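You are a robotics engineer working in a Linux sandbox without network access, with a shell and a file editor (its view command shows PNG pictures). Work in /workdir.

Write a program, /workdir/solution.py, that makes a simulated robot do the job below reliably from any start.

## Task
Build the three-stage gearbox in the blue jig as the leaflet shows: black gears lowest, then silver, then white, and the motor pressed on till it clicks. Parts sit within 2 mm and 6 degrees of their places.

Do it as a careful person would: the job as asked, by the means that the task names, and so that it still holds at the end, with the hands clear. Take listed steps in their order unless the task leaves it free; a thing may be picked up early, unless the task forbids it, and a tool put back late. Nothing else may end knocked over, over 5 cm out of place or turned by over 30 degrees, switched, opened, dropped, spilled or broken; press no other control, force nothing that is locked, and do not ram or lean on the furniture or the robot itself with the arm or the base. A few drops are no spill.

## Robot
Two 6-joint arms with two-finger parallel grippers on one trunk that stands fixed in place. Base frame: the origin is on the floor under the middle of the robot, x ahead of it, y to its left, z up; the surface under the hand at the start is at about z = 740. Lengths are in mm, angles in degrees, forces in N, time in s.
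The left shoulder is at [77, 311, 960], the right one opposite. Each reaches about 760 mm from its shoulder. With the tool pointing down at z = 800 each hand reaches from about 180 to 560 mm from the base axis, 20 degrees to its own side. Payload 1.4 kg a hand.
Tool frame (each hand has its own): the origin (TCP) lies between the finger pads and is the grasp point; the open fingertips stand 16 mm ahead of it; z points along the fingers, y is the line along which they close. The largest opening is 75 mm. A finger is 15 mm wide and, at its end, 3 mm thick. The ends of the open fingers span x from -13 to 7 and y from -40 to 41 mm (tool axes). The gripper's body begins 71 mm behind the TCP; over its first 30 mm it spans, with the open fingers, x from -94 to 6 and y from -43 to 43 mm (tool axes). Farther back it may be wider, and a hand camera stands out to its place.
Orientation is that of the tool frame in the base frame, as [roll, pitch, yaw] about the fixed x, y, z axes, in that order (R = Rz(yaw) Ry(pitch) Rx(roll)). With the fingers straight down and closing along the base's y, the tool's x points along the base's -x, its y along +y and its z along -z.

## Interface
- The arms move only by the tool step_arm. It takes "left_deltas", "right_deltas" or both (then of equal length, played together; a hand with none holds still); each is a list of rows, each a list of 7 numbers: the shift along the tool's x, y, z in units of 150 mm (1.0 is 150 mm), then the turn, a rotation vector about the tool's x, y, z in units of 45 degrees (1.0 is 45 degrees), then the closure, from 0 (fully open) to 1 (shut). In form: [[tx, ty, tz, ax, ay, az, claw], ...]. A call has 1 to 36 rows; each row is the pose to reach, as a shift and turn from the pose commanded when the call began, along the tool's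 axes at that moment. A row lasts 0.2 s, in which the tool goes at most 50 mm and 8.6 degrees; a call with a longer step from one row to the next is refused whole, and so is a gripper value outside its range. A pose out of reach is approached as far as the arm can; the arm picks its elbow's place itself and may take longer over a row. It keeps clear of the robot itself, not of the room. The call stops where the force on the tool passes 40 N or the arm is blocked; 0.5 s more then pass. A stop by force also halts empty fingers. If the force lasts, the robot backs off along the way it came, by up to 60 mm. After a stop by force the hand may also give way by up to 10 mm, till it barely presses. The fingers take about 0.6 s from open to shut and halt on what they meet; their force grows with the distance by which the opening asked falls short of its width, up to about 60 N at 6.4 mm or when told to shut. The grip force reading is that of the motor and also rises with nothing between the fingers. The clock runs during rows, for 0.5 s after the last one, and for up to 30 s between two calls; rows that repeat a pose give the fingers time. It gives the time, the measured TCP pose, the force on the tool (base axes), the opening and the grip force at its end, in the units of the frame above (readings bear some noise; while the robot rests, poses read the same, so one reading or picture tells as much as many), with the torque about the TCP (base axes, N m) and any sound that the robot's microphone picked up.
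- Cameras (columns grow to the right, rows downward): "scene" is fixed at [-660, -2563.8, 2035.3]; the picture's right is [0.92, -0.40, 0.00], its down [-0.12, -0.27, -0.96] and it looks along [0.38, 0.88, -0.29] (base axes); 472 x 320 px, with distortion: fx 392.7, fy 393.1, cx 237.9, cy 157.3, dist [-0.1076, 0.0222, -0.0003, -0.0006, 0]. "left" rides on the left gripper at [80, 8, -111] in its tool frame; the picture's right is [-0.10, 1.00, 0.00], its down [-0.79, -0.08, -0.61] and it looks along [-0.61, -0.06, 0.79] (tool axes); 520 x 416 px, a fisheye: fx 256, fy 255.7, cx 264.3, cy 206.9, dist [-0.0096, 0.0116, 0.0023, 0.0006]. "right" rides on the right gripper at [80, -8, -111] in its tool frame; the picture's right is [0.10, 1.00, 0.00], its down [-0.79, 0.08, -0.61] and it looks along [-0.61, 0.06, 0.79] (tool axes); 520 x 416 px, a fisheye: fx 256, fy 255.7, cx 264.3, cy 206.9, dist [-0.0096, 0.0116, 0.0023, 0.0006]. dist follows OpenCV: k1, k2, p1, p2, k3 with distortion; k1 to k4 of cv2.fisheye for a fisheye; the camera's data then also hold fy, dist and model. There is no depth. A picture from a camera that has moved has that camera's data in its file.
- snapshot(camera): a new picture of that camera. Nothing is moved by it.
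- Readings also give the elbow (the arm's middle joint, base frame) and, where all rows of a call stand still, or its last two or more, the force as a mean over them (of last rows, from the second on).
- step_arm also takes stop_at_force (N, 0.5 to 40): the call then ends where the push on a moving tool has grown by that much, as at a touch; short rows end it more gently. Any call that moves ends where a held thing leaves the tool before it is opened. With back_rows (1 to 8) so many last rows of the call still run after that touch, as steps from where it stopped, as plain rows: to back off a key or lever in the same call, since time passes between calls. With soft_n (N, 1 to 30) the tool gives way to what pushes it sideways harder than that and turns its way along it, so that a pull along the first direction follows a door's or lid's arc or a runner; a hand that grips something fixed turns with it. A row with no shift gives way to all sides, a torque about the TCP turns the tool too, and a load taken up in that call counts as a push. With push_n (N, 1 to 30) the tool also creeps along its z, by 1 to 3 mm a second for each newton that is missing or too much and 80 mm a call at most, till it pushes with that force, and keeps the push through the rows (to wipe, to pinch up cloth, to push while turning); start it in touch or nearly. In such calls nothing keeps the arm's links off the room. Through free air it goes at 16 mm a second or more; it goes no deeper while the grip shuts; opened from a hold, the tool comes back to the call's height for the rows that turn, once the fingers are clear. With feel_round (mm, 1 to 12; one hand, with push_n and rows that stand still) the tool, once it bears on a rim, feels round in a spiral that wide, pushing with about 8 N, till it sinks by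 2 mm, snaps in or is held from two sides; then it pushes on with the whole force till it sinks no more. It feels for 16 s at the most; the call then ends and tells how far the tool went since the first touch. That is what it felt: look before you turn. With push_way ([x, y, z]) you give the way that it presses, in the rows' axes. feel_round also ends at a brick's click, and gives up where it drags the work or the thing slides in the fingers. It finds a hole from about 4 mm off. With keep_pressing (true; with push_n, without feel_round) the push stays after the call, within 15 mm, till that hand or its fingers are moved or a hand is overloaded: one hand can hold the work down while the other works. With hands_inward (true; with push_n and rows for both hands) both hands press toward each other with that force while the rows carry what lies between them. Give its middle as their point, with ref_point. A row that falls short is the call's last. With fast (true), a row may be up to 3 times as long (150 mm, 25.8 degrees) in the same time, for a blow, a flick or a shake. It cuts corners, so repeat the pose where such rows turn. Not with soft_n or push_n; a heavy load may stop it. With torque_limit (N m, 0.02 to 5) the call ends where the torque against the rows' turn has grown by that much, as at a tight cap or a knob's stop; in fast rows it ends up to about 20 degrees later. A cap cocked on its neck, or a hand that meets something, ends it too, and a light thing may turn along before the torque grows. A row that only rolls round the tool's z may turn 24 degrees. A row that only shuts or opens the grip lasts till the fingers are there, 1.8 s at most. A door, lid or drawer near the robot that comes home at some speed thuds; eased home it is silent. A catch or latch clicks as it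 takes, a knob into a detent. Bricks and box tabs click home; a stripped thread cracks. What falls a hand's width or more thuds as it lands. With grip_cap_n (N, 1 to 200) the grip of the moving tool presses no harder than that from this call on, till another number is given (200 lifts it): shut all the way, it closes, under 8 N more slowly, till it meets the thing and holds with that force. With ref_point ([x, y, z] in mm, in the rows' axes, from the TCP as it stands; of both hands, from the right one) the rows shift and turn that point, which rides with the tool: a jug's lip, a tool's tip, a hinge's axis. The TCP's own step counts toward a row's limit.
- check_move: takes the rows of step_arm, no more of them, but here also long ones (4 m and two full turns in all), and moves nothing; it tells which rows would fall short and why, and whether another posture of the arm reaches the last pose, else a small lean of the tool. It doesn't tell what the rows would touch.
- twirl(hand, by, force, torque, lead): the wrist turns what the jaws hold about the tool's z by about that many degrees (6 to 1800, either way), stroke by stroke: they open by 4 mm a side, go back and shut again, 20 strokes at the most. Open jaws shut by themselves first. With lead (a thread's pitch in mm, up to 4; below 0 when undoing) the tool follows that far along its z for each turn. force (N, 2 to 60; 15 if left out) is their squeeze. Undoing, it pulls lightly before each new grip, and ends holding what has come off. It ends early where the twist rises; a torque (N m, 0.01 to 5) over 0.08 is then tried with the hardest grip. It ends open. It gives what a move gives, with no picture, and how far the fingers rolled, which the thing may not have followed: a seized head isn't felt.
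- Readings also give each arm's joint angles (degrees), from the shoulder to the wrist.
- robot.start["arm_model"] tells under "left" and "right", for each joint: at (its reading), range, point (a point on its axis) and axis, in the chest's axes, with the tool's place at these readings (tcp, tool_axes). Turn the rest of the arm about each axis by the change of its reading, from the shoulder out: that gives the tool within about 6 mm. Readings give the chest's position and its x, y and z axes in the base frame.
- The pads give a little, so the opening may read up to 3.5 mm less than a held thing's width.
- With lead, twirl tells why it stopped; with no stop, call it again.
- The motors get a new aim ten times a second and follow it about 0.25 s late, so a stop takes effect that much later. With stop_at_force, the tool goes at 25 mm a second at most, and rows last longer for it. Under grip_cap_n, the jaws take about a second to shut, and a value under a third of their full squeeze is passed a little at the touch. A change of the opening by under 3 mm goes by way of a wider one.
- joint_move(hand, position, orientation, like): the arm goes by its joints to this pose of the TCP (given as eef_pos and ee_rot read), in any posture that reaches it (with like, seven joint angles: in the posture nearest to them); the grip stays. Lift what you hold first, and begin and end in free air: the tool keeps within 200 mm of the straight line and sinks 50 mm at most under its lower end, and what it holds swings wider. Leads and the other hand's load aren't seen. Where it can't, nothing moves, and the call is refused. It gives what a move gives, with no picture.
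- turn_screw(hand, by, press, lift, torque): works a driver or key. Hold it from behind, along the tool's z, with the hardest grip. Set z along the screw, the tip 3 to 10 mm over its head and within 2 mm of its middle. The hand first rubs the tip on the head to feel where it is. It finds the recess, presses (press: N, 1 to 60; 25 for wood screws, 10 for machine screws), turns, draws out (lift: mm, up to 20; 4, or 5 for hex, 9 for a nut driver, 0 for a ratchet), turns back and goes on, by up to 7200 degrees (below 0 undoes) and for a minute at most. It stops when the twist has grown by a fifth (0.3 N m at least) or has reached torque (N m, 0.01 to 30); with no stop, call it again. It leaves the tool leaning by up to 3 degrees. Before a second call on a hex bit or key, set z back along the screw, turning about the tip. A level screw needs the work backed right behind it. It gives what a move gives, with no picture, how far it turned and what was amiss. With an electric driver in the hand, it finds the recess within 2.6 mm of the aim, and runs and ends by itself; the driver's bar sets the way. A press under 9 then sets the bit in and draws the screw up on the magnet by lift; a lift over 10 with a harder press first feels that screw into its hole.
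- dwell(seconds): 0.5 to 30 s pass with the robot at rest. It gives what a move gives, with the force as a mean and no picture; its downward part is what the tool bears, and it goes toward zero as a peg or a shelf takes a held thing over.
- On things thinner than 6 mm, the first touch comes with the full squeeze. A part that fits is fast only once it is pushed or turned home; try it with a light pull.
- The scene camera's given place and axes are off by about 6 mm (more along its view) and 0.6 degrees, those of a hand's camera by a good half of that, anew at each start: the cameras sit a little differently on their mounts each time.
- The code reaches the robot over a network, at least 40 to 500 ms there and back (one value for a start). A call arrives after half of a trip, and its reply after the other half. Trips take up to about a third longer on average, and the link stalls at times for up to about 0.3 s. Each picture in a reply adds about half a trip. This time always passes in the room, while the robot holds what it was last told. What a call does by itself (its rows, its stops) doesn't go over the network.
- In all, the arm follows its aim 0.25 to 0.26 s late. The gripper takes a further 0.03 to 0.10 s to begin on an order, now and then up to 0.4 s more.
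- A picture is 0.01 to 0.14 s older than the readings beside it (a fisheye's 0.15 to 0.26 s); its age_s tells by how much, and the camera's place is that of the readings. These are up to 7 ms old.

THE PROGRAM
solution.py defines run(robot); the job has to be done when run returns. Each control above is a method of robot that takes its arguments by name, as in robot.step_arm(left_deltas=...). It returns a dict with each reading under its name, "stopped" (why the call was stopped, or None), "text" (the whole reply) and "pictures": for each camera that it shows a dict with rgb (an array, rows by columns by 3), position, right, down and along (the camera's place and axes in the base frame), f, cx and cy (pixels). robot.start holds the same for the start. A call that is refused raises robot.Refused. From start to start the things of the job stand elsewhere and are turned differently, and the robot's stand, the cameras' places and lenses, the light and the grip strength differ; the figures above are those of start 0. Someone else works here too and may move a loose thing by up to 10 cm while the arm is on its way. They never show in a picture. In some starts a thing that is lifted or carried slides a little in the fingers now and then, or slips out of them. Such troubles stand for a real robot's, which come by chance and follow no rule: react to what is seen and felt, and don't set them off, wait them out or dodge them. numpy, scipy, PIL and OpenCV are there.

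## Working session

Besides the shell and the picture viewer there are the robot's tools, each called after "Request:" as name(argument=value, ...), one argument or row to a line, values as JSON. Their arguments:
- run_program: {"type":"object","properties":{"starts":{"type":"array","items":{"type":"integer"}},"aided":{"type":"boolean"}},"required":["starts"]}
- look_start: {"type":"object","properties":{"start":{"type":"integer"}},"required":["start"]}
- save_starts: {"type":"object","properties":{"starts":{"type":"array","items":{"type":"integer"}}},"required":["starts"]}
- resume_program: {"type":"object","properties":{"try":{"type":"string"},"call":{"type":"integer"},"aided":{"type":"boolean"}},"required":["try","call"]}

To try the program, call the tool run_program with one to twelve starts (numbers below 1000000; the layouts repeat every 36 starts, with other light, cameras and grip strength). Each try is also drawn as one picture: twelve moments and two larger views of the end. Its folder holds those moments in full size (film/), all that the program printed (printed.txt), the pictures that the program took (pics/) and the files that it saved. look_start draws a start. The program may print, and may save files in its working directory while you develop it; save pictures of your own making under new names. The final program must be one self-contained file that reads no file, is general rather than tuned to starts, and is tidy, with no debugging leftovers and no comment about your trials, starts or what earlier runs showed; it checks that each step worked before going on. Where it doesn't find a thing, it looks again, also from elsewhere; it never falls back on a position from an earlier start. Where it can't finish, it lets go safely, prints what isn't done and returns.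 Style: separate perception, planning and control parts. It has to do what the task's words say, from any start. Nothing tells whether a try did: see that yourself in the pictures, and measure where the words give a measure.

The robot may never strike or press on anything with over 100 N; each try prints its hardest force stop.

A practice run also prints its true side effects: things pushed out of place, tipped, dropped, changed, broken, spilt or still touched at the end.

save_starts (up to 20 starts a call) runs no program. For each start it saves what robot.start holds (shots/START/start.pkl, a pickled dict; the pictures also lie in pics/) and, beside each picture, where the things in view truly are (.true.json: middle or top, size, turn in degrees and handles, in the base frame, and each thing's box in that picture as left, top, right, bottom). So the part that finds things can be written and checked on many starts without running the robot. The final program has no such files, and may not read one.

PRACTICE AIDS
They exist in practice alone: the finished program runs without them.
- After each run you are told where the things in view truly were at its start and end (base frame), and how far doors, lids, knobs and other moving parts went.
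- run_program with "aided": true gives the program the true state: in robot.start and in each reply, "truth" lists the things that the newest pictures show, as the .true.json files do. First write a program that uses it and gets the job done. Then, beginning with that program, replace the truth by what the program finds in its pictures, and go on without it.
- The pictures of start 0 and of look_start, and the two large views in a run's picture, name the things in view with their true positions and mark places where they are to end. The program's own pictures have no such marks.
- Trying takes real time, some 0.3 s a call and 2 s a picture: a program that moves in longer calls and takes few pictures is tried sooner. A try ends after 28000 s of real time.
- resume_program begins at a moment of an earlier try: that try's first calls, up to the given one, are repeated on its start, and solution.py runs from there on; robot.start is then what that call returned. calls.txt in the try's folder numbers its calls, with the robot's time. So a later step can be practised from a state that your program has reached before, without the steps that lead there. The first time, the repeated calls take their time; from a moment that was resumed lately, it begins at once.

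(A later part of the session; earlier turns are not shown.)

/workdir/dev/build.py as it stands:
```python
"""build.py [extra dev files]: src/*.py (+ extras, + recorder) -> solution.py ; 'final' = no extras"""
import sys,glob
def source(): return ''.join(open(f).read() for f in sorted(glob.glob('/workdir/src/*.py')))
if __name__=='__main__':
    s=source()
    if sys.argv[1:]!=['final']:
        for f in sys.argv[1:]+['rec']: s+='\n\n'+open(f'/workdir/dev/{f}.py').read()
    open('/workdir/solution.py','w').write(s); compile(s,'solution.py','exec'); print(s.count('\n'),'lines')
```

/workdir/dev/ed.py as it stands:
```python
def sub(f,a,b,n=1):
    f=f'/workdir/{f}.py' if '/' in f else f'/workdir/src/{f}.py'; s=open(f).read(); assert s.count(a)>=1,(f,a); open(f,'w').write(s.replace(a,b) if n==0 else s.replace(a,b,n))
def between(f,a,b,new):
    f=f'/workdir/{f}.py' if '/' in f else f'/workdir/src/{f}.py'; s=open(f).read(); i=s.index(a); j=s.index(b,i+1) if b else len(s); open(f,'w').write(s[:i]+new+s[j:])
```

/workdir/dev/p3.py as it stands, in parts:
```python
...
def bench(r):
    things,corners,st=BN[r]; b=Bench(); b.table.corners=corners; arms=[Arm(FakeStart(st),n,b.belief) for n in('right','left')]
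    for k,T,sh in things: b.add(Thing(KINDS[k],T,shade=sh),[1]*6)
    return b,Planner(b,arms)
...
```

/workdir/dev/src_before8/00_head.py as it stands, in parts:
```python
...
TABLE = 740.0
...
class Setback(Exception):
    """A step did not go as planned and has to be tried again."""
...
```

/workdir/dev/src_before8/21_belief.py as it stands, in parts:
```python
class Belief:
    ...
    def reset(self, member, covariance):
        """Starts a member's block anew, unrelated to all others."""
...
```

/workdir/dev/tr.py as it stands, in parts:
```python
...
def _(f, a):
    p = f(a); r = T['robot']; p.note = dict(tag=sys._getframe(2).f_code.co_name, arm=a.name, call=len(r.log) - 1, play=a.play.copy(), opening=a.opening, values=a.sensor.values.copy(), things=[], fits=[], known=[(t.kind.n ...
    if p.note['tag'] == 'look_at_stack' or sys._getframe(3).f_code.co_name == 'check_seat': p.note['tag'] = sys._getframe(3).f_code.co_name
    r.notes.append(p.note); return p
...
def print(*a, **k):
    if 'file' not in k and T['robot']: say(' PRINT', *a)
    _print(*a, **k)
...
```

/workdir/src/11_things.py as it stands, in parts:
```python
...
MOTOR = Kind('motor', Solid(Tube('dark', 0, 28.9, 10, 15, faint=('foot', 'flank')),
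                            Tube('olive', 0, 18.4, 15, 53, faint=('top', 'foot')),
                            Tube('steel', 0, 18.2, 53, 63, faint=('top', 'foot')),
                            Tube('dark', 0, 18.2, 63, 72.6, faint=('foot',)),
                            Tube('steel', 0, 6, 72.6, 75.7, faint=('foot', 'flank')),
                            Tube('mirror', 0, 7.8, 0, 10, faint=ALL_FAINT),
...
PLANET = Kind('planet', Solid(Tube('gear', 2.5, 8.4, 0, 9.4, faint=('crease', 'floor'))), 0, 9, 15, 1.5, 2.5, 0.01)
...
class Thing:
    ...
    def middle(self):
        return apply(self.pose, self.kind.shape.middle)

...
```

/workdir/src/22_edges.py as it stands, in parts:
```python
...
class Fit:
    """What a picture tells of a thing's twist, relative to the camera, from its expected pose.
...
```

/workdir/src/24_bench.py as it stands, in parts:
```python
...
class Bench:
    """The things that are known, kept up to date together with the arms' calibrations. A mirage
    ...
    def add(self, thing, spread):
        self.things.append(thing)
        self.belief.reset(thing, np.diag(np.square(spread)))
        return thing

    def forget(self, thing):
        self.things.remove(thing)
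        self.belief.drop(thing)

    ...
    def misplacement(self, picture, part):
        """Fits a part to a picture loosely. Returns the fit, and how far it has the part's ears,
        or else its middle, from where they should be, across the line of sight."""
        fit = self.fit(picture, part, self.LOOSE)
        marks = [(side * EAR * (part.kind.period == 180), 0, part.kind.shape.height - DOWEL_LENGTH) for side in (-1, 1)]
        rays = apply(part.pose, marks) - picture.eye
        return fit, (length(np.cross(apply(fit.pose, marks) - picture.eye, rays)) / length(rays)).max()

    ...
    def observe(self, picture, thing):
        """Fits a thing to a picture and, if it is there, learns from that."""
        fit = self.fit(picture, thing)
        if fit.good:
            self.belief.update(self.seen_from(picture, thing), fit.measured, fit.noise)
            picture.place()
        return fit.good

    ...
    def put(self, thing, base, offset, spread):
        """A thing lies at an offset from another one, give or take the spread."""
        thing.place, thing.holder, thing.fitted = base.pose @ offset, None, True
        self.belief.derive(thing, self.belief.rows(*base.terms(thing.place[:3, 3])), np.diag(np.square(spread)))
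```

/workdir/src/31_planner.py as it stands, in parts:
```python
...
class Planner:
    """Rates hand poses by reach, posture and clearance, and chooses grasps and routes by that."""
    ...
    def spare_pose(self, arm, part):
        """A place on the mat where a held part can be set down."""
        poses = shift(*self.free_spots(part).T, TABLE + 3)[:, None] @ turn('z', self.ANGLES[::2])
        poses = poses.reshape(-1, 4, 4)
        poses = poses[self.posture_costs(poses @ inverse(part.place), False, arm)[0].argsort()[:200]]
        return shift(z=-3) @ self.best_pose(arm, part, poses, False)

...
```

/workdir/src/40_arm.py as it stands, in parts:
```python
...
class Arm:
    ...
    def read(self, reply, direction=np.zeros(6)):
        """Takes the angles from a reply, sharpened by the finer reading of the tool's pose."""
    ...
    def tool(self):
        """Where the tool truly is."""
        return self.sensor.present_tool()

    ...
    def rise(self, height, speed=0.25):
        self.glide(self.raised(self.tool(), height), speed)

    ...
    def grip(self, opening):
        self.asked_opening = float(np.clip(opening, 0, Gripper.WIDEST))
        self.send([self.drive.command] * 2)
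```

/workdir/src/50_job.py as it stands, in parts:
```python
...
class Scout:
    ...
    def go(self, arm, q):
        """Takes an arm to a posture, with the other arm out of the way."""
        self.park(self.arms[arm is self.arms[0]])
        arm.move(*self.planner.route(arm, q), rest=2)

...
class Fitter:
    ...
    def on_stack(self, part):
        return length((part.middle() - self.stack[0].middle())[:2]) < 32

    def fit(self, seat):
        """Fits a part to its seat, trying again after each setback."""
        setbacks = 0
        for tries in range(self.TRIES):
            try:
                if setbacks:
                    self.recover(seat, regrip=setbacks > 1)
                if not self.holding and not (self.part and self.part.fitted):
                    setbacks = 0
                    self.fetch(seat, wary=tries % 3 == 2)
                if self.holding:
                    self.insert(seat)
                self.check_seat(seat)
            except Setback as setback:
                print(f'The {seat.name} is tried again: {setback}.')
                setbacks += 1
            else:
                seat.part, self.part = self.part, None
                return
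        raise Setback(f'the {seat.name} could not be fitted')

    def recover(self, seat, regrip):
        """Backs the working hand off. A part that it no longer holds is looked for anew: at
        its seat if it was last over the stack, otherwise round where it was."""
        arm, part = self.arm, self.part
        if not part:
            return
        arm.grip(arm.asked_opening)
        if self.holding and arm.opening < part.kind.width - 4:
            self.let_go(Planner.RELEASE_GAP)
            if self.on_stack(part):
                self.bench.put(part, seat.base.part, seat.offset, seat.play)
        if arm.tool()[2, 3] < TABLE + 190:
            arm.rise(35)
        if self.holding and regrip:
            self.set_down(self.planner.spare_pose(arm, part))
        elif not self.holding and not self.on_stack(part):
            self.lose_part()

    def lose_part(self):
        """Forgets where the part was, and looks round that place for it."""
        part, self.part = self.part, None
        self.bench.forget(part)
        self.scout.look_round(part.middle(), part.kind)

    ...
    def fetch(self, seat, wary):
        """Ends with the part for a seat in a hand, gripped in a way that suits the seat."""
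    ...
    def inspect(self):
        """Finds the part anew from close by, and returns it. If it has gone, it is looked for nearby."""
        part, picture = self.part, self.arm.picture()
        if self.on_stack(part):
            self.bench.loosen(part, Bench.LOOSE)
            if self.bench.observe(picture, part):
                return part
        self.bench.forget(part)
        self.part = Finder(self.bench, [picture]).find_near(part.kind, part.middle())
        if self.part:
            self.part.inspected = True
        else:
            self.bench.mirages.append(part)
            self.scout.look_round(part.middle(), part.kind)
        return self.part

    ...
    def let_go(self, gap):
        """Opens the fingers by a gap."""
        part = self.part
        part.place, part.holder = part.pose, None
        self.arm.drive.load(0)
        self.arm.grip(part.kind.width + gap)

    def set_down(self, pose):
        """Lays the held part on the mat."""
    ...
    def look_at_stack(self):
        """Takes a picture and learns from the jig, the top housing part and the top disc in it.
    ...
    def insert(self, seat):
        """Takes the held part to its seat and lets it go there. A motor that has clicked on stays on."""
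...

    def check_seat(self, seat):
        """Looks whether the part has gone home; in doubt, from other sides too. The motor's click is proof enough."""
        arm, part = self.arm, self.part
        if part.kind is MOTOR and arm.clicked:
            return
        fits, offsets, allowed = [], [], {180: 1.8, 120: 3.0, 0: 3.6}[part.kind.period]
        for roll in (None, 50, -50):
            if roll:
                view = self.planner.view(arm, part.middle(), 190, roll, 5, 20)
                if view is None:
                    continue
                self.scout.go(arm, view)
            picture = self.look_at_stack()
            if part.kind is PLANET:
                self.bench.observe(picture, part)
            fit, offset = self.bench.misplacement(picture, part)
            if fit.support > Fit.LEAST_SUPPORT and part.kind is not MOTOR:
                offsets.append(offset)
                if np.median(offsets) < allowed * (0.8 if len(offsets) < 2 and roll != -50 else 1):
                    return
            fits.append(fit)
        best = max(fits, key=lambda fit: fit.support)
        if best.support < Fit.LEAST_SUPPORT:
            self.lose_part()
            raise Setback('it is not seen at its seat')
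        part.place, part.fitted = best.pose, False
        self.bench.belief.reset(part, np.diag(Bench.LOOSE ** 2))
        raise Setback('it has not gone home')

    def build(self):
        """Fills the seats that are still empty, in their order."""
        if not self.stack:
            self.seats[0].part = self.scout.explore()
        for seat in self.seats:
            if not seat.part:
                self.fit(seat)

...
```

```bash
cd /workdir/dev; cat > e5.py <<'E'
from ed import *
between('50_job',"    def fit(self, seat):","    def lose_part",'''    def fit(self, seat):
        """Fits a part to its seat, trying again after each setback."""
        setbacks = 0
        for tries in range(self.TRIES):
            try:
                if setbacks:
                    self.recover(seat, regrip=setbacks > 1)
                if not self.holding and not (self.part and self.part.fitted):
                    setbacks = 0
                    self.fetch(seat, wary=tries % 3 == 2)
                inserting = self.holding
                if inserting:
                    self.insert(seat)
                if self.has_gone_home(seat, felt=inserting):
                    seat.part, self.part = self.part, None
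                    return
                print(f'The {seat.name} has not gone home.')
                setbacks = 0
            except Setback as setback:
                print(f'The {seat.name} is tried again: {setback}.')
                setbacks += 1
        raise Setback(f'the {seat.name} could not be fitted')

    def recover(self, seat, regrip):
        """Backs the working hand off. A part that it does not hold is looked for anew: at its
        seat if it was last over the stack, otherwise round where it was."""
        arm, part = self.arm, self.part
        if not part:
            return
        arm.grip(arm.asked_opening)
        if self.holding and arm.opening < part.kind.width - 4:
            self.let_go(Planner.RELEASE_GAP)
        if arm.tool()[2, 3] < TABLE + 190:
            arm.rise(35)
        if self.holding:
            if regrip:
                self.set_down(self.planner.spare_pose(arm, part))
        elif self.on_stack(part):
            self.bench.put(part, seat.base.part, seat.offset, seat.play)
        else:
            self.lose_part()

''')
sub('50_job',"""            if self.bench.observe(picture, part):
                return part
        self.bench.forget(part)
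        self.part = Finder""","""            self.bench.observe(picture, part)
            return part
        self.bench.forget(part)
        self.part = Finder""")
between('50_job',"    def check_seat","    def build(",'''    def has_gone_home(self, seat, felt):
        """Looks whether the part sits in its seat; in doubt, from other sides too. The motor has
        to have clicked. A part that shows from no side counts only if it was felt to go in."""
        arm, part = self.arm, self.part
        if part.kind is MOTOR and arm.clicked:
            return True
        fits, offsets, allowed = [], [], {180: 1.8, 120: 3.0, 0: 3.6}[part.kind.period]
        for roll in (0, 50, -50):
            if roll or not felt:
                view = self.planner.view(arm, part.middle(), 190, roll, 5, 20)
                if view is None:
                    continue
                self.scout.go(arm, view)
            picture = self.look_at_stack()
            if part.kind is PLANET:
                self.bench.observe(picture, part)
            fit, offset = self.bench.misplacement(picture, part)
            if fit.support > Fit.LEAST_SUPPORT:
                fits.append(fit)
                offsets.append(offset)
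                if part.kind is not MOTOR and (felt or len(fits) > 1) and np.median(offsets) < allowed * (1 if roll else 0.8):
                    return True
        if fits:
            part.place, part.fitted = max(fits, key=lambda fit: fit.support).pose, False
            self.bench.belief.reset(part, np.diag(Bench.LOOSE ** 2))
        elif not felt:
            self.lose_part()
        return felt and not fits

''')
sub('dev/tr',"'check_seat'","'has_gone_home'",0)
E
python3 e5.py; python3 build.py tr; cat rec.py | head -60; cat k2.py | head -60
```

```text
2486 lines
import pickle, time, traceback, io, os
np.set_printoptions(precision=2, suppress=True, linewidth=200)
_run = run
class Recorder:
    def __init__(s, robot):
        s._r = robot; s.start = robot.start; s.Refused = robot.Refused; s.log = []; s.notes = []; s.base = 0; s.checks = {}
    def __getattr__(s, name):
        f = getattr(s._r, name)
        def call(**kw):
            t = time.time()
            try: out = f(**kw)
            except s.Refused as e:
                s.log.append((name, kw, str(e), 0)); raise
            o = dict(out)
            if o.get('pictures'): o['pictures'] = {k: {**p, 'rgb': cv2.imencode('.png', p['rgb'])[1]} for k, p in o['pictures'].items()}
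            s.log.append((name, kw, o, time.time() - t)); return out
        return call
    def checkpoint(s, tag, state):
        class P(pickle.Pickler):
            def persistent_id(p, o):
                if o is s: return 'robot'
                if isinstance(o, Kind): return 'kind ' + o.name
                if isinstance(o, type) and globals().get(o.__name__) is o: return 'class ' + o.__name__
        b = io.BytesIO(); P(b, 2).dump(state); s.checks[tag] = (s.base + len(s.log), b.getvalue())
    def restore(s, run, tag):
        n, data = pickle.load(open(f'/workdir/runs/{run}/checks.pkl', 'rb'))[tag]; s.base = n
        class U(pickle.Unpickler):
            def persistent_load(u, i):
                if i == 'robot': return s
                if i[:5] == 'class': return globals()[i[6:]]
                return next(k for k in [JIG, KIT_PLATE, TRAY, LEAFLET, STAND, *PARTS] if k.name == i[5:])
        return U(io.BytesIO(data)).load()
def run(robot):
    r = Recorder(robot); t = time.time()
    try: _run(r)
    except Exception: print(traceback.format_exc()[-900:])
    pickle.dump((r.start, r.log, r.notes), open('rec.pkl', 'wb')); pickle.dump(r.checks, open('checks.pkl', 'wb'))
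    print('calls', len(r.log), 'pics', sum(l[0] == 'snapshot' for l in r.log), 'real %.0f cpu %.0f' % (time.time() - t, time.process_time()))
import pickle,glob,numpy as np
np.set_printoptions(precision=2,suppress=True,linewidth=200)
o=sum((pickle.load(open(f,'rb')) for f in glob.glob('/workdir/dev/k1_*.pkl')),[])
for nm in sorted({e[2] for e in o}):
    a=np.array([e[3] for e in o if e[2]==nm]); print(nm,len(a))
    for k,c in enumerate(('ok','up','ear/aside')):
        x=a[:,4*k:4*k+4]; q=[0,10,50,90,100]
        print('   %-9s tight'%c,np.percentile(x[:,0],q),'gain',np.percentile(x[:,2]-x[:,0],q),'perp',np.percentile(x[:,3],q).round(1))
```

```bash
cd /workdir; ls dev runs | head -120
```

```text
dev:
a2.py
a3.py
arm.py
b1.py
b2.pkl
b2.py
base.py
benches.pkl
build.py
c1.py
c10.py
c11.py
c12.py
c2.py
c3.py
c4.py
c5.py
c6.py
c7.py
c8.py
c9.py
cal0.pkl
cal1.pkl
cal36.pkl
cal37.pkl
calibs.pkl
cam.py
close.pkl
colours.pkl
d1.py
d2.py
d3.py
d4.py
d5.py
e1.py
e2.py
e3.py
e4.py
e4b.py
e5.py
ed.py
edge.py
f1.py
f2.py
f3.py
f4.py
fin.py
fingers.pkl
fingers2.pkl
g1.py
g2.py
g3.py
g4.py
g5.py
g6.py
gfit.py
h1.py
h2.py
i1.py
i2.py
i3.py
k1.py
k1_026_start0.pkl
k1_026_start17.pkl
k2.py
k3.py
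k4.py
k5.py
k6.py
k7.py
k8.py
k9.py
kin.py
l1.py
layouts.pkl
lib.py
m1.py
m2.py
m3.py
m4.py
mounts.pkl
n20.pkl
obs_011_start0.pkl
obs_011_start1.pkl
obs_011_start5.pkl
obs_012_start10.pkl
obs_012_start14.pkl
obs_012_start16.pkl
obs_012_start17.pkl
obs_012_start18.pkl
obs_012_start2.pkl
obs_012_start20.pkl
obs_012_start22.pkl
obs_012_start3.pkl
obs_012_start4.pkl
obs_012_start7.pkl
p1.py
p2.py
p3.py
plot.py
pu.py
rec.py
s1.py
s2.py
sh.py
sheet.py
shp.py
src_before7
src_before8
t1.py
t10.py
t2.py
t3.py
t4.py
t5.py
t6.py
t7.py
t8.py
t9.py
```

```bash
cd /workdir/dev; cat > lint.py <<'E'
import ast,builtins,symtable,glob,re,collections
src=''.join(open(f).read() for f in sorted(glob.glob('/workdir/src/*.py')))
top=symtable.symtable(src,'s','exec'); g={s.get_name() for s in top.get_symbols() if s.is_assigned() or s.is_imported() or s.is_namespace()}|set(dir(builtins))
def walk(t):
    for s in t.get_symbols():
        if s.is_global() and s.is_referenced() and s.get_name() not in g: print('undefined',s.get_name(),'in',t.get_name())
        if t.get_type()=='function' and s.is_local() and not s.is_referenced() and s.get_name() not in('_','self','cls') and not s.get_name().startswith('.') and not any(s.get_name() in c.get_identifiers() for c in t.get_children()): print('unused',s.get_name(),'in',t.get_name())
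    for c in t.get_children(): walk(c)
walk(top)
tree=ast.parse(src); words=collections.Counter(re.findall(r'\w+',src))
defs=set()
for n in ast.walk(tree):
    if isinstance(n,(ast.FunctionDef,ast.ClassDef)): defs.add(n.name)
    if isinstance(n,ast.Name) and isinstance(n.ctx,ast.Store): defs.add(n.id)
    if isinstance(n,ast.Attribute) and isinstance(n.ctx,ast.Store): defs.add(n.attr)
print('once:',[d for d in defs if words[d]==1])
import numpy as np,cv2,itertools,functools,copy
known=set(dir(np))|set(dir(np.ndarray))|set(dir(np.linalg))|set(dir(cv2))|set(dir(itertools))|set(dir(functools))|set(dir(list))|set(dir(dict))|set(dir(str))|set(dir(copy))
print('attrs:',{n.attr for n in ast.walk(tree) if isinstance(n,ast.Attribute)}-defs-known)
print('long:',[i+1 for i,l in enumerate(src.split('\n')) if len(l)>140])
E
python3 lint.py; grep -n "CAP" tr.py
```

```text
unused circle in rims
unused eye in outline
unused eye in cast
unused rays in cast
unused shrink in cast
unused points in distance
unused material in ears
unused bottom in ears
unused top in ears
unused dowel in ears
unused faint in ears
unused eye in hides
unused rays in hides
unused margin in hides
unused eye in outline
unused step in outline
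unused distance in render
unused piece in render
unused core in match
unused aside in hiders
unused part in footing
unused x in hand_balls
unused y in hand_balls
unused half in hand_balls
unused but in obstacles
unused costs in best_turn
unused balls in free_spots
unused lying in hauls
unused ends in route
unused lift in route
unused back in route
unused closure in send
unused progress in move
unused step in dip
unused start in press
unused lead in press
unused swing in survey
unused roll in survey
unused seat in has_gone_home
unused robot in run
once: ['run', 'squeeze', 'PLAY']
attrs: {'Refused', 'stop'}
long: [1873]
3:CAP = 2300
22:    if r.get('clock', 0) > CAP: raise TimeoutError('clock cap')
```

```bash
cd /workdir/dev; python3 - <<'E'
from ed import *
sub('50_job',"self.has_gone_home(seat, felt=inserting)","self.has_gone_home(felt=inserting)")
sub('50_job',"def has_gone_home(self, seat, felt):","def has_gone_home(self, felt):")
sub('50_job','''Looks whether the part sits in its seat;''','''Looks whether the part sits in its seat;''')
E
python3 build.py tr
```

```text
2486 lines
```

Request:
run_program(
  starts=[38,41,47,52,53,54,58,37],
  aided=true,
)

```text
start 38: the program ran to its end; ended at 1054 s after 646 calls; force stops 0; side effects: none; picture: runs/027_start38/film.png
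truly, at the start (base frame, mm): gear cover middle [482.0, 138.0, 765.0], turned -62.0 degrees; ball bearing middle [478.0, -451.0, 744.0], turned -31.0 degrees; output spindle middle [576.0, -126.0, 770.0], turned -139.0 degrees; black planet gear middle [568.0, -55.0, 745.0], turned -127.0 degrees; black planet gear middle [662.0, -532.0, 745.0], turned -28.0 degrees; black planet gear middle [661.0, -305.0, 745.0], turned -30.0 degrees; black ring gear middle [307.0, -173.0, 752.0], turned 10.0 degrees; planet carrier middle [324.0, -3.0, 752.0], turned -31.0 degrees; silver planet gear middle [655.0, -482.0, 745.0], turned -86.0 degrees; silver planet gear middle [516.0, -593.0, 745.0], turned -112.0 degrees; silver planet gear middle [524.0, -549.0, 745.0], turned 11.0 degrees; silver ring gear middle [388.0, -479.0, 750.0], turned -47.0 degrees; planet carrier middle [308.0, 111.0, 752.0], turned -50.0 degrees; white planet gear middle [319.0, -349.0, 745.0], turned -159.0 degrees; white planet gear middle [390.0, -23.0, 745.0], turned -154.0 degrees; white planet gear middle [423.0, -194.0, 745.0], turned 32.0 degrees
truly, at the end (base frame, mm): gear cover middle [475.0, -100.0, 781.0], turned -90.0 degrees; black ring gear middle [474.0, -100.0, 808.0], turned 90.0 degrees; planet carrier middle [473.0, -100.0, 832.0], turned -95.0 degrees; silver ring gear middle [474.0, -100.0, 824.0], turned 90.0 degrees; white planet gear middle [464.0, -113.0, 839.0], turned -119.0 degrees; white planet gear middle [466.0, -86.0, 839.0], turned -167.0 degrees; white ring gear middle [473.0, -100.0, 839.0], turned -90.0 degrees; geared motor middle [473.0, -100.0, 874.0], turned 91.0 degrees
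The gearbox is built.
The hands are not clear yet: a move fell short.
calls 646 pics 116 real 2336 cpu 66

start 41: the program ran to its end; ended at 795 s after 470 calls; force stops 0; side effects: gb planet01 is still touched; picture: runs/027_start41/film.png
truly, at the start (base frame, mm): gear cover middle [615.0, 67.0, 765.0], turned -109.0 degrees; ball bearing middle [593.0, -476.0, 744.0], turned 33.0 degrees; output spindle middle [356.0, 219.0, 770.0], turned -62.0 degrees; black planet gear middle [462.0, -360.0, 745.0], turned 109.0 degrees; black planet gear middle [451.0, -180.0, 745.0], turned -169.0 degrees; black planet gear middle [420.0, -224.0, 745.0], turned -96.0 degrees; black ring gear middle [359.0, -243.0, 752.0], turned -81.0 degrees; planet carrier middle [609.0, -88.0, 752.0], turned -165.0 degrees; silver planet gear middle [348.0, -89.0, 745.0], turned -125.0 degrees; silver planet gear middle [775.0, -325.0, 745.0], turned -130.0 degrees; silver planet gear middle [428.0, -12.0, 745.0], turned -157.0 degrees; silver ring gear middle [478.0, -589.0, 750.0], turned -153.0 degrees; planet carrier middle [413.0, 344.0, 752.0], turned 38.0 degrees; white planet gear middle [560.0, -261.0, 749.0], turned -122.0 degrees; white planet gear middle [485.0, -14.0, 745.0], turned 51.0 degrees; white ring gear middle [488.0, -432.0, 750.0], turned 4.0 degrees
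truly, at the end (base frame, mm): gear cover middle [525.0, -101.0, 781.0], turned -90.0 degrees; ball bearing middle [525.0, -101.0, 795.0], turned 76.0 degrees; output spindle middle [524.0, -101.0, 783.0], turned -81.0 degrees; black planet gear middle [514.0, -89.0, 809.0], turned 147.0 degrees; black planet gear middle [494.0, -126.0, 949.0], turned -137.0 degrees; black planet gear middle [540.0, -99.0, 809.0], turned -87.0 degrees; black ring gear middle [359.0, -243.0, 752.0], turned -81.0 degrees; planet carrier middle [609.0, -88.0, 752.0], turned -165.0 degrees; silver planet gear middle [348.0, -89.0, 745.0], turned -125.0 degrees; silver planet gear middle [775.0, -325.0, 745.0], turned -130.0 degrees; silver planet gear middle [428.0, -12.0, 745.0], turned -157.0 degrees; silver ring gear middle [478.0, -589.0, 750.0], turned -153.0 degrees; planet carrier middle [413.0, 344.0, 752.0], turned 38.0 degrees; white planet gear middle [560.0, -261.0, 749.0], turned -122.0 degrees; white planet gear middle [768.0, -391.0, 745.0], turned 16.0 degrees; white planet gear middle [485.0, -14.0, 745.0], turned 51.0 degrees
The black planet 3 is tried again: it does not go in.
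The black planet 3 is tried again: it does not go in.
The black planet 3 is tried again: the planet lies badly in the hand.
The black planet 3 is tried again: the planet lies badly in the hand.
The black planet 3 is tried again: the planet lies badly in the hand.
The black planet 3 is tried again: the planet lies badly in the hand.
The black planet 3 is tried again: the planet lies badly in the hand.
The black planet 3 is tried again: the planet lies badly in the hand.
The black planet 3 is tried again: the planet lies badly in the hand.
The black planet 3 is tried again: the planet lies badly in the hand.
Not finished: the black planet 3 could not be fitted. Still to fit: black planet 3, black ring, carrier for the silver stage, silver planet 1, silver planet 2, silver planet 3, silver ring, carrier for the white stage, white planet 1, white planet 2, white planet 3, white ring, motor
The hands are not clear yet: the planet lies badly in the hand.
The hands are not clear yet: the planet lies badly in the hand.
The hands are not clear yet: the planet lies badly in the hand.
calls 470 pics 65 real 1953 cpu 33

start 47: the program ran to its end; ended at 1145 s after 713 calls; force stops 0; side effects: none; picture: runs/027_start47/film.png
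truly, at the start (base frame, mm): gear cover middle [601.0, 332.0, 759.0], turned 34.0 degrees; ball bearing middle [606.0, -463.0, 744.0], turned 22.0 degrees; output spindle middle [466.0, 70.0, 776.0], turned 121.0 degrees; black planet gear middle [621.0, -299.0, 745.0], turned -49.0 degrees; black planet gear middle [458.0, -582.0, 745.0], turned 92.0 degrees; black planet gear middle [540.0, -556.0, 745.0], turned -37.0 degrees; black ring gear middle [291.0, -255.0, 752.0], turned 146.0 degrees; planet carrier middle [302.0, -31.0, 752.0], turned 94.0 degrees; silver planet gear middle [446.0, -396.0, 749.0], turned -97.0 degrees; silver planet gear middle [376.0, -251.0, 745.0], turned -86.0 degrees; silver planet gear middle [303.0, -170.0, 745.0], turned 26.0 degrees; silver ring gear middle [358.0, -528.0, 750.0], turned -60.0 degrees; planet carrier middle [560.0, -18.0, 752.0], turned 138.0 degrees; white planet gear middle [581.0, -278.0, 745.0], turned 59.0 degrees; white planet gear middle [559.0, -477.0, 745.0], turned 56.0 degrees; white planet gear middle [475.0, -482.0, 745.0], turned 158.0 degrees
truly, at the end (base frame, mm): gear cover middle [425.0, -101.0, 781.0], turned -90.0 degrees; ball bearing middle [425.0, -101.0, 795.0], turned 75.0 degrees; output spindle middle [425.0, -101.0, 783.0], turned 152.0 degrees; black ring gear middle [425.0, -101.0, 808.0], turned 90.0 degrees; planet carrier middle [425.0, -101.0, 832.0], turned 31.0 degrees; silver planet gear middle [441.0, -101.0, 824.0], turned -57.0 degrees; silver planet gear middle [415.0, -114.0, 824.0], turned -6.0 degrees; silver planet gear middle [418.0, -86.0, 824.0], turned 11.0 degrees; planet carrier middle [425.0, -100.0, 817.0], turned 147.0 degrees; white planet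 gear middle [441.0, -100.0, 839.0], turned 93.0 degrees; white planet gear middle [418.0, -115.0, 839.0], turned 114.0 degrees; white planet gear middle [298.0, -321.0, 748.0], turned -106.0 degrees; white ring gear middle [424.0, -101.0, 839.0], turned 90.0 degrees; geared motor middle [424.0, -101.0, 874.0], turned 91.0 degrees
The silver planet 3 is tried again: the fingers do not get down to the floor.
The silver planet 3 is tried again: the fingers did not close on it.
The silver planet 3 is tried again: the fingers did not close on it.
The silver planet 3 is tried again: the fingers did not close on it.
The gearbox is built.
calls 713 pics 128 real 2390 cpu 70

start 52: the program ran to its end; ended at 2301 s after 1301 calls; force stops 0; side effects: none; picture: runs/027_start52/film.png
truly, at the start (base frame, mm): gear cover middle [581.0, 450.0, 763.0], turned -46.0 degrees; ball bearing middle [428.0, -310.0, 744.0], turned -33.0 degrees; output spindle middle [299.0, 122.0, 770.0], turned 166.0 degrees; black planet gear middle [377.0, 18.0, 745.0], turned 121.0 degrees; black planet gear middle [534.0, -294.0, 745.0], turned 179.0 degrees; black planet gear middle [375.0, -160.0, 745.0], turned 45.0 degrees; black ring gear middle [603.0, 108.0, 752.0], turned 83.0 degrees; planet carrier middle [298.0, -29.0, 752.0], turned -138.0 degrees; silver planet gear middle [362.0, -213.0, 745.0], turned -30.0 degrees; silver planet gear middle [391.0, -73.0, 745.0], turned -66.0 degrees; silver planet gear middle [397.0, -123.0, 745.0], turned -120.0 degrees; silver ring gear middle [346.0, -462.0, 750.0], turned 19.0 degrees; planet carrier middle [487.0, 380.0, 758.0], turned -167.0 degrees; white planet gear middle [409.0, -259.0, 745.0], turned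 -111.0 degrees; white planet gear middle [500.0, 140.0, 745.0], turned 115.0 degrees; white planet gear middle [317.0, -89.0, 745.0], turned -21.0 degrees
truly, at the end (base frame, mm): gear cover middle [475.0, 50.0, 781.0], turned -90.0 degrees; black ring gear middle [474.0, 49.0, 808.0], turned 90.0 degrees; silver planet gear middle [391.0, -73.0, 745.0], turned -66.0 degrees; silver planet gear middle [468.0, 63.0, 824.0], turned 170.0 degrees; silver ring gear middle [474.0, 50.0, 824.0], turned 91.0 degrees; planet carrier middle [475.0, 50.0, 832.0], turned 152.0 degrees; white planet gear middle [466.0, 35.0, 824.0], turned -86.0 degrees; white planet gear middle [466.0, 63.0, 839.0], turned 68.0 degrees; white planet gear middle [490.0, 51.0, 839.0], turned 12.0 degrees; white ring gear middle [688.0, -335.0, 750.0], turned 99.0 degrees; geared motor middle [315.0, 247.0, 778.0], turned -179.0 degrees
The silver planet 2 is tried again: it does not go in.
The white planet 3 is tried again: it is not to be found.
                          ~^^^^^^^^^^^^
  File "solution.py", line 2378, in _
    p = f(a); r = T['robot']; p.note = dict(tag=sys._getframe(2).f_code.co_name, arm=a.name, call=len(r.log) - 1, play=a.play.copy(), opening=a.opening, values=a.sensor.values.copy(), things=[], fits=[], known=[(t.kind.name, t.pose.copy(), bool(t.holder), t.fitted) for t in T['bench'].things])
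  File "solution.py", line 1679, in picture
    self.read(self.call('dwell', seconds=0.5))
              ~~~~~~~~~^^^^^^^^^^^^^^^^^^^^^^
  File "solution.py", line 2361, in <lambda>
    f = getattr(cls, name); setattr(cls, name, lambda *a, **k: g(f, *a, **k))
                                                               ~^^^^^^^^^^^^
  File "solution.py", line 2374, in _
    if r.get('clock', 0) > CAP: raise TimeoutError('clock cap')
                                ^^^^^^^^^^^^^^^^^^^^^^^^^^^^^^^
TimeoutError: clock cap

calls 1301 pics 307 real 3714 cpu 108

start 53: the program ran to its end; ended at 1813 s after 916 calls; force stops 0; side effects: none; picture: runs/027_start53/film.png
truly, at the start (base frame, mm): gear cover middle [605.0, 273.0, 762.0], turned 108.0 degrees; ball bearing middle [292.0, -322.0, 744.0], turned -118.0 degrees; output spindle middle [669.0, 320.0, 770.0], turned -165.0 degrees; black planet gear middle [556.0, -372.0, 745.0], turned -155.0 degrees; black planet gear middle [291.0, -45.0, 745.0], turned -139.0 degrees; black planet gear middle [690.0, -266.0, 745.0], turned -83.0 degrees; black ring gear middle [338.0, 37.0, 752.0], turned 149.0 degrees; planet carrier middle [465.0, 427.0, 758.0], turned -34.0 degrees; silver planet gear middle [347.0, 137.0, 745.0], turned 126.0 degrees; silver planet gear middle [488.0, -80.0, 749.0], turned 84.0 degrees; silver planet gear middle [475.0, -380.0, 745.0], turned -32.0 degrees; silver ring gear middle [369.0, -163.0, 750.0], turned -68.0 degrees; planet carrier middle [363.0, 433.0, 752.0], turned 7.0 degrees; white planet gear middle [418.0, 23.0, 745.0], turned 142.0 degrees; white planet gear middle [600.0, -29.0, 745.0], turned 100.0 degrees; white planet gear middle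 [552.0, -135.0, 749.0], turned -136.0 degrees
truly, at the end (base frame, mm): gear cover middle [475.0, 50.0, 781.0], turned 90.0 degrees; black ring gear middle [474.0, 50.0, 808.0], turned 91.0 degrees; silver ring gear middle [474.0, 50.0, 824.0], turned -89.0 degrees; planet carrier middle [475.0, 50.0, 832.0], turned -91.0 degrees; white planet gear middle [467.0, 36.0, 839.0], turned 104.0 degrees; white ring gear middle [474.0, 50.0, 839.0], turned -89.0 degrees; geared motor middle [474.0, 50.0, 874.0], turned 90.0 degrees
The cover is tried again: it is not under the hand.
The cover is tried again: it is not under the hand.
The white planet 2 is tried again: the fingers did not close on it.
The white planet 3 is tried again: the fingers do not get down to the floor.
The white planet 3 is tried again: the fingers did not close on it.
The white planet 3 is tried again: the fingers do not get down to the floor.
The white planet 3 is tried again: the fingers did not close on it.
The gearbox is built.
calls 916 pics 154 real 2926 cpu 110

start 54: the program ran to its end; ended at 2306 s after 1158 calls; force stops 0; side effects: none; picture: runs/027_start54/film.png
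truly, at the start (base frame, mm): gear cover middle [631.0, -118.0, 759.0], turned -132.0 degrees; ball bearing middle [524.0, -521.0, 744.0], turned 6.0 degrees; output spindle middle [733.0, 158.0, 770.0], turned 177.0 degrees; black planet gear middle [360.0, -185.0, 745.0], turned 167.0 degrees; black planet gear middle [437.0, -447.0, 745.0], turned -85.0 degrees; black ring gear middle [416.0, -20.0, 752.0], turned -67.0 degrees; planet carrier middle [593.0, -8.0, 752.0], turned -56.0 degrees; silver planet gear middle [373.0, -241.0, 745.0], turned 5.0 degrees; silver planet gear middle [488.0, -449.0, 745.0], turned -178.0 degrees; silver ring gear middle [631.0, -554.0, 750.0], turned 172.0 degrees; planet carrier middle [461.0, 134.0, 758.0], turned 0.0 degrees; white planet gear middle [418.0, -594.0, 745.0], turned 42.0 degrees; white planet gear middle [474.0, -354.0, 745.0], turned 60.0 degrees; white planet gear middle [436.0, -199.0, 745.0], turned -104.0 degrees; white ring gear middle [403.0, -351.0, 750.0], turned 0.0 degrees; geared motor middle [623.0, 246.0, 784.0], turned -88.0 degrees
truly, at the end (base frame, mm): gear cover middle [524.0, -100.0, 781.0], turned -90.0 degrees; black ring gear middle [525.0, -99.0, 808.0], turned 170.0 degrees; silver ring gear middle [522.0, -97.0, 824.0], turned -111.0 degrees; white planet gear middle [540.0, -100.0, 839.0], turned 103.0 degrees; white ring gear middle [523.0, -101.0, 840.0], turned 90.0 degrees; geared motor middle [623.0, 246.0, 784.0], turned -88.0 degrees; leaflet middle [820.0, -149.0, 873.0], turned -96.0 degrees
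The bearing is tried again: it is not under the hand.
The motor is tried again: it is not under the hand.
The motor is tried again: it is not under the hand.
The motor is tried again: it is not under the hand.
[commands[-1] - lead], direction)
    ~~~~~~~~~^^^^^^^^^^^^^^^^^^^^^^^^^^^^^^^^^^^^^^^^^^^^^^^^^^^^^^^^^^^^^^^^^^^^
  File "solution.py", line 2361, in <lambda>
    f = getattr(cls, name); setattr(cls, name, lambda *a, **k: g(f, *a, **k))
                                                               ~^^^^^^^^^^^^
  File "solution.py", line 2412, in _
    try: f(a, *r, **k)
         ~^^^^^^^^^^^^
  File "solution.py", line 1700, in send
    reply = self.call('step_arm', **{self.name + '_deltas': deltas})
  File "solution.py", line 2361, in <lambda>
    f = getattr(cls, name); setattr(cls, name, lambda *a, **k: g(f, *a, **k))
                                                               ~^^^^^^^^^^^^
  File "solution.py", line 2374, in _
    if r.get('clock', 0) > CAP: raise TimeoutError('clock cap')
                                ^^^^^^^^^^^^^^^^^^^^^^^^^^^^^^^
TimeoutError: clock cap

calls 1158 pics 264 real 3568 cpu 169

start 58: the program ran to its end; ended at 576 s after 296 calls; force stops 0; side effects: none; picture: runs/027_start58/film.png
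truly, at the start (base frame, mm): gear cover middle [336.0, 60.0, 759.0], turned -67.0 degrees; ball bearing middle [559.0, -366.0, 744.0], turned -118.0 degrees; output spindle middle [484.0, 271.0, 776.0], turned -154.0 degrees; black planet gear middle [495.0, 152.0, 745.0], turned 73.0 degrees; black planet gear middle [419.0, -25.0, 745.0], turned -59.0 degrees; black planet gear middle [501.0, -325.0, 745.0], turned -141.0 degrees; black ring gear middle [385.0, -99.0, 752.0], turned -88.0 degrees; planet carrier middle [598.0, 51.0, 752.0], turned -156.0 degrees; silver planet gear middle [384.0, -22.0, 745.0], turned 82.0 degrees; silver planet gear middle [354.0, -207.0, 745.0], turned 35.0 degrees; silver planet gear middle [311.0, -228.0, 745.0], turned 175.0 degrees; silver ring gear middle [386.0, -348.0, 750.0], turned 56.0 degrees; planet carrier middle [365.0, 325.0, 753.0], turned -67.0 degrees; white planet gear middle [545.0, -17.0, 745.0], turned 149.0 degrees; white planet gear middle [413.0, -221.0, 745.0], turned -19.0 degrees; white planet gear middle [613.0, -306.0, 745.0], turned 87.0 degrees
truly, at the end (base frame, mm): gear cover middle [475.0, 50.0, 781.0], turned -90.0 degrees; output spindle middle [474.0, 50.0, 783.0], turned 151.0 degrees; black planet gear middle [466.0, 63.0, 809.0], turned 110.0 degrees; black planet gear middle [419.0, -25.0, 745.0], turned -59.0 degrees; black planet gear middle [490.0, 50.0, 809.0], turned -97.0 degrees; black ring gear middle [385.0, -99.0, 752.0], turned -88.0 degrees; planet carrier middle [598.0, 51.0, 752.0], turned -156.0 degrees; silver planet gear middle [384.0, -22.0, 745.0], turned 82.0 degrees; silver planet gear middle [354.0, -207.0, 745.0], turned 35.0 degrees; silver planet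 gear middle [311.0, -228.0, 745.0], turned 175.0 degrees; silver ring gear middle [386.0, -348.0, 750.0], turned 56.0 degrees; white planet gear middle [545.0, -17.0, 745.0], turned 149.0 degrees; white planet gear middle [413.0, -221.0, 745.0], turned -19.0 degrees; white planet gear middle [613.0, -306.0, 745.0], turned 87.0 degrees; white ring gear middle [279.0, -92.0, 750.0], turned 44.0 degrees; geared motor middle [322.0, 208.0, 778.0], turned 5.0 degrees
The black planet 3 is tried again: there is no clear way for the arm.
The black planet 3 is tried again: there is no clear way for the arm.
The black planet 3 is tried again: there is no clear way for the arm.
The black planet 3 is tried again: there is no clear way for the arm.
The black planet 3 is tried again: there is no clear way for the arm.
The black planet 3 is tried again: there is no clear way for the arm.
The black planet 3 is tried again: there is no clear way for the arm.
The black planet 3 is tried again: there is no clear way for the arm.
The black planet 3 is tried again: there is no clear way for the arm.
The black planet 3 is tried again: there is no clear way for the arm.
Not finished: the black planet 3 could not be fitted. Still to fit: black planet 3, black ring, carrier for the silver stage, silver planet 1, silver planet 2, silver planet 3, silver ring, carrier for the white stage, white planet 1, white planet 2, white planet 3, white ring, motor
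calls 296 pics 58 real 1048 cpu 31

start 37: the program ran to its end; ended at 2303 s after 847 calls; force stops 0; side effects: none; picture: runs/027_start37/film.png
truly, at the start (base frame, mm): gear cover middle [627.0, 133.0, 759.0], turned -158.0 degrees; ball bearing middle [523.0, -516.0, 744.0], turned 47.0 degrees; output spindle middle [366.0, -279.0, 770.0], turned -82.0 degrees; black planet gear middle [616.0, -576.0, 745.0], turned 17.0 degrees; black planet gear middle [323.0, -488.0, 745.0], turned -7.0 degrees; black planet gear middle [326.0, -106.0, 745.0], turned -70.0 degrees; black ring gear middle [525.0, -60.0, 752.0], turned -37.0 degrees; planet carrier middle [445.0, 52.0, 758.0], turned 68.0 degrees; silver planet gear middle [367.0, -377.0, 745.0], turned -117.0 degrees; silver planet gear middle [284.0, -633.0, 745.0], turned -141.0 degrees; silver planet gear middle [381.0, -598.0, 745.0], turned 176.0 degrees; silver ring gear middle [277.0, -337.0, 750.0], turned -33.0 degrees; planet carrier middle [343.0, 55.0, 758.0], turned -60.0 degrees; white planet gear middle [305.0, -212.0, 745.0], turned 161.0 degrees; white planet gear middle [268.0, -108.0, 745.0], turned -157.0 degrees; white planet gear middle [452.0, -502.0, 745.0], turned -58.0 degrees
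truly, at the end (base frame, mm): gear cover middle [425.0, -150.0, 781.0], turned -90.0 degrees; black ring gear middle [424.0, -151.0, 808.0], turned -91.0 degrees; silver ring gear middle [424.0, -151.0, 824.0], turned 89.0 degrees; white planet gear middle [439.0, -151.0, 839.0], turned 160.0 degrees; white planet gear middle [416.0, -165.0, 839.0], turned -167.0 degrees; white planet gear middle [416.0, -137.0, 839.0], turned -7.0 degrees; white ring gear middle [424.0, -151.0, 840.0], turned 89.0 degrees; geared motor middle [400.0, 179.0, 772.0], turned -126.0 degrees; gear tray middle [485.0, -365.0, 746.0], turned -90.0 degrees; leaflet middle [716.0, -144.0, 873.0], turned -89.0 degrees
The motor is tried again: it is not under the hand.
The motor is tried again: it is not under the hand.
The motor is tried again: it is not under the hand.
The motor is tried again: it could not be taken.
The motor is tried again: it could not be taken.
The motor is tried again: it could not be taken.
[commands[-1] - lead], direction)
    ~~~~~~~~~^^^^^^^^^^^^^^^^^^^^^^^^^^^^^^^^^^^^^^^^^^^^^^^^^^^^^^^^^^^^^^^^^^^^
  File "solution.py", line 2361, in <lambda>
    f = getattr(cls, name); setattr(cls, name, lambda *a, **k: g(f, *a, **k))
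                                                               ~^^^^^^^^^^^^
  File "solution.py", line 2412, in _
    try: f(a, *r, **k)
         ~^^^^^^^^^^^^
  File "solution.py", line 1700, in send
    reply = self.call('step_arm', **{self.name + '_deltas': deltas})
  File "solution.py", line 2361, in <lambda>
    f = getattr(cls, name); setattr(cls, name, lambda *a, **k: g(f, *a, **k))
                                                               ~^^^^^^^^^^^^
  File "solution.py", line 2374, in _
    if r.get('clock', 0) > CAP: raise TimeoutError('clock cap')
                                ^^^^^^^^^^^^^^^^^^^^^^^^^^^^^^^
TimeoutError: clock cap

calls 847 pics 177 real 3499 cpu 364
```

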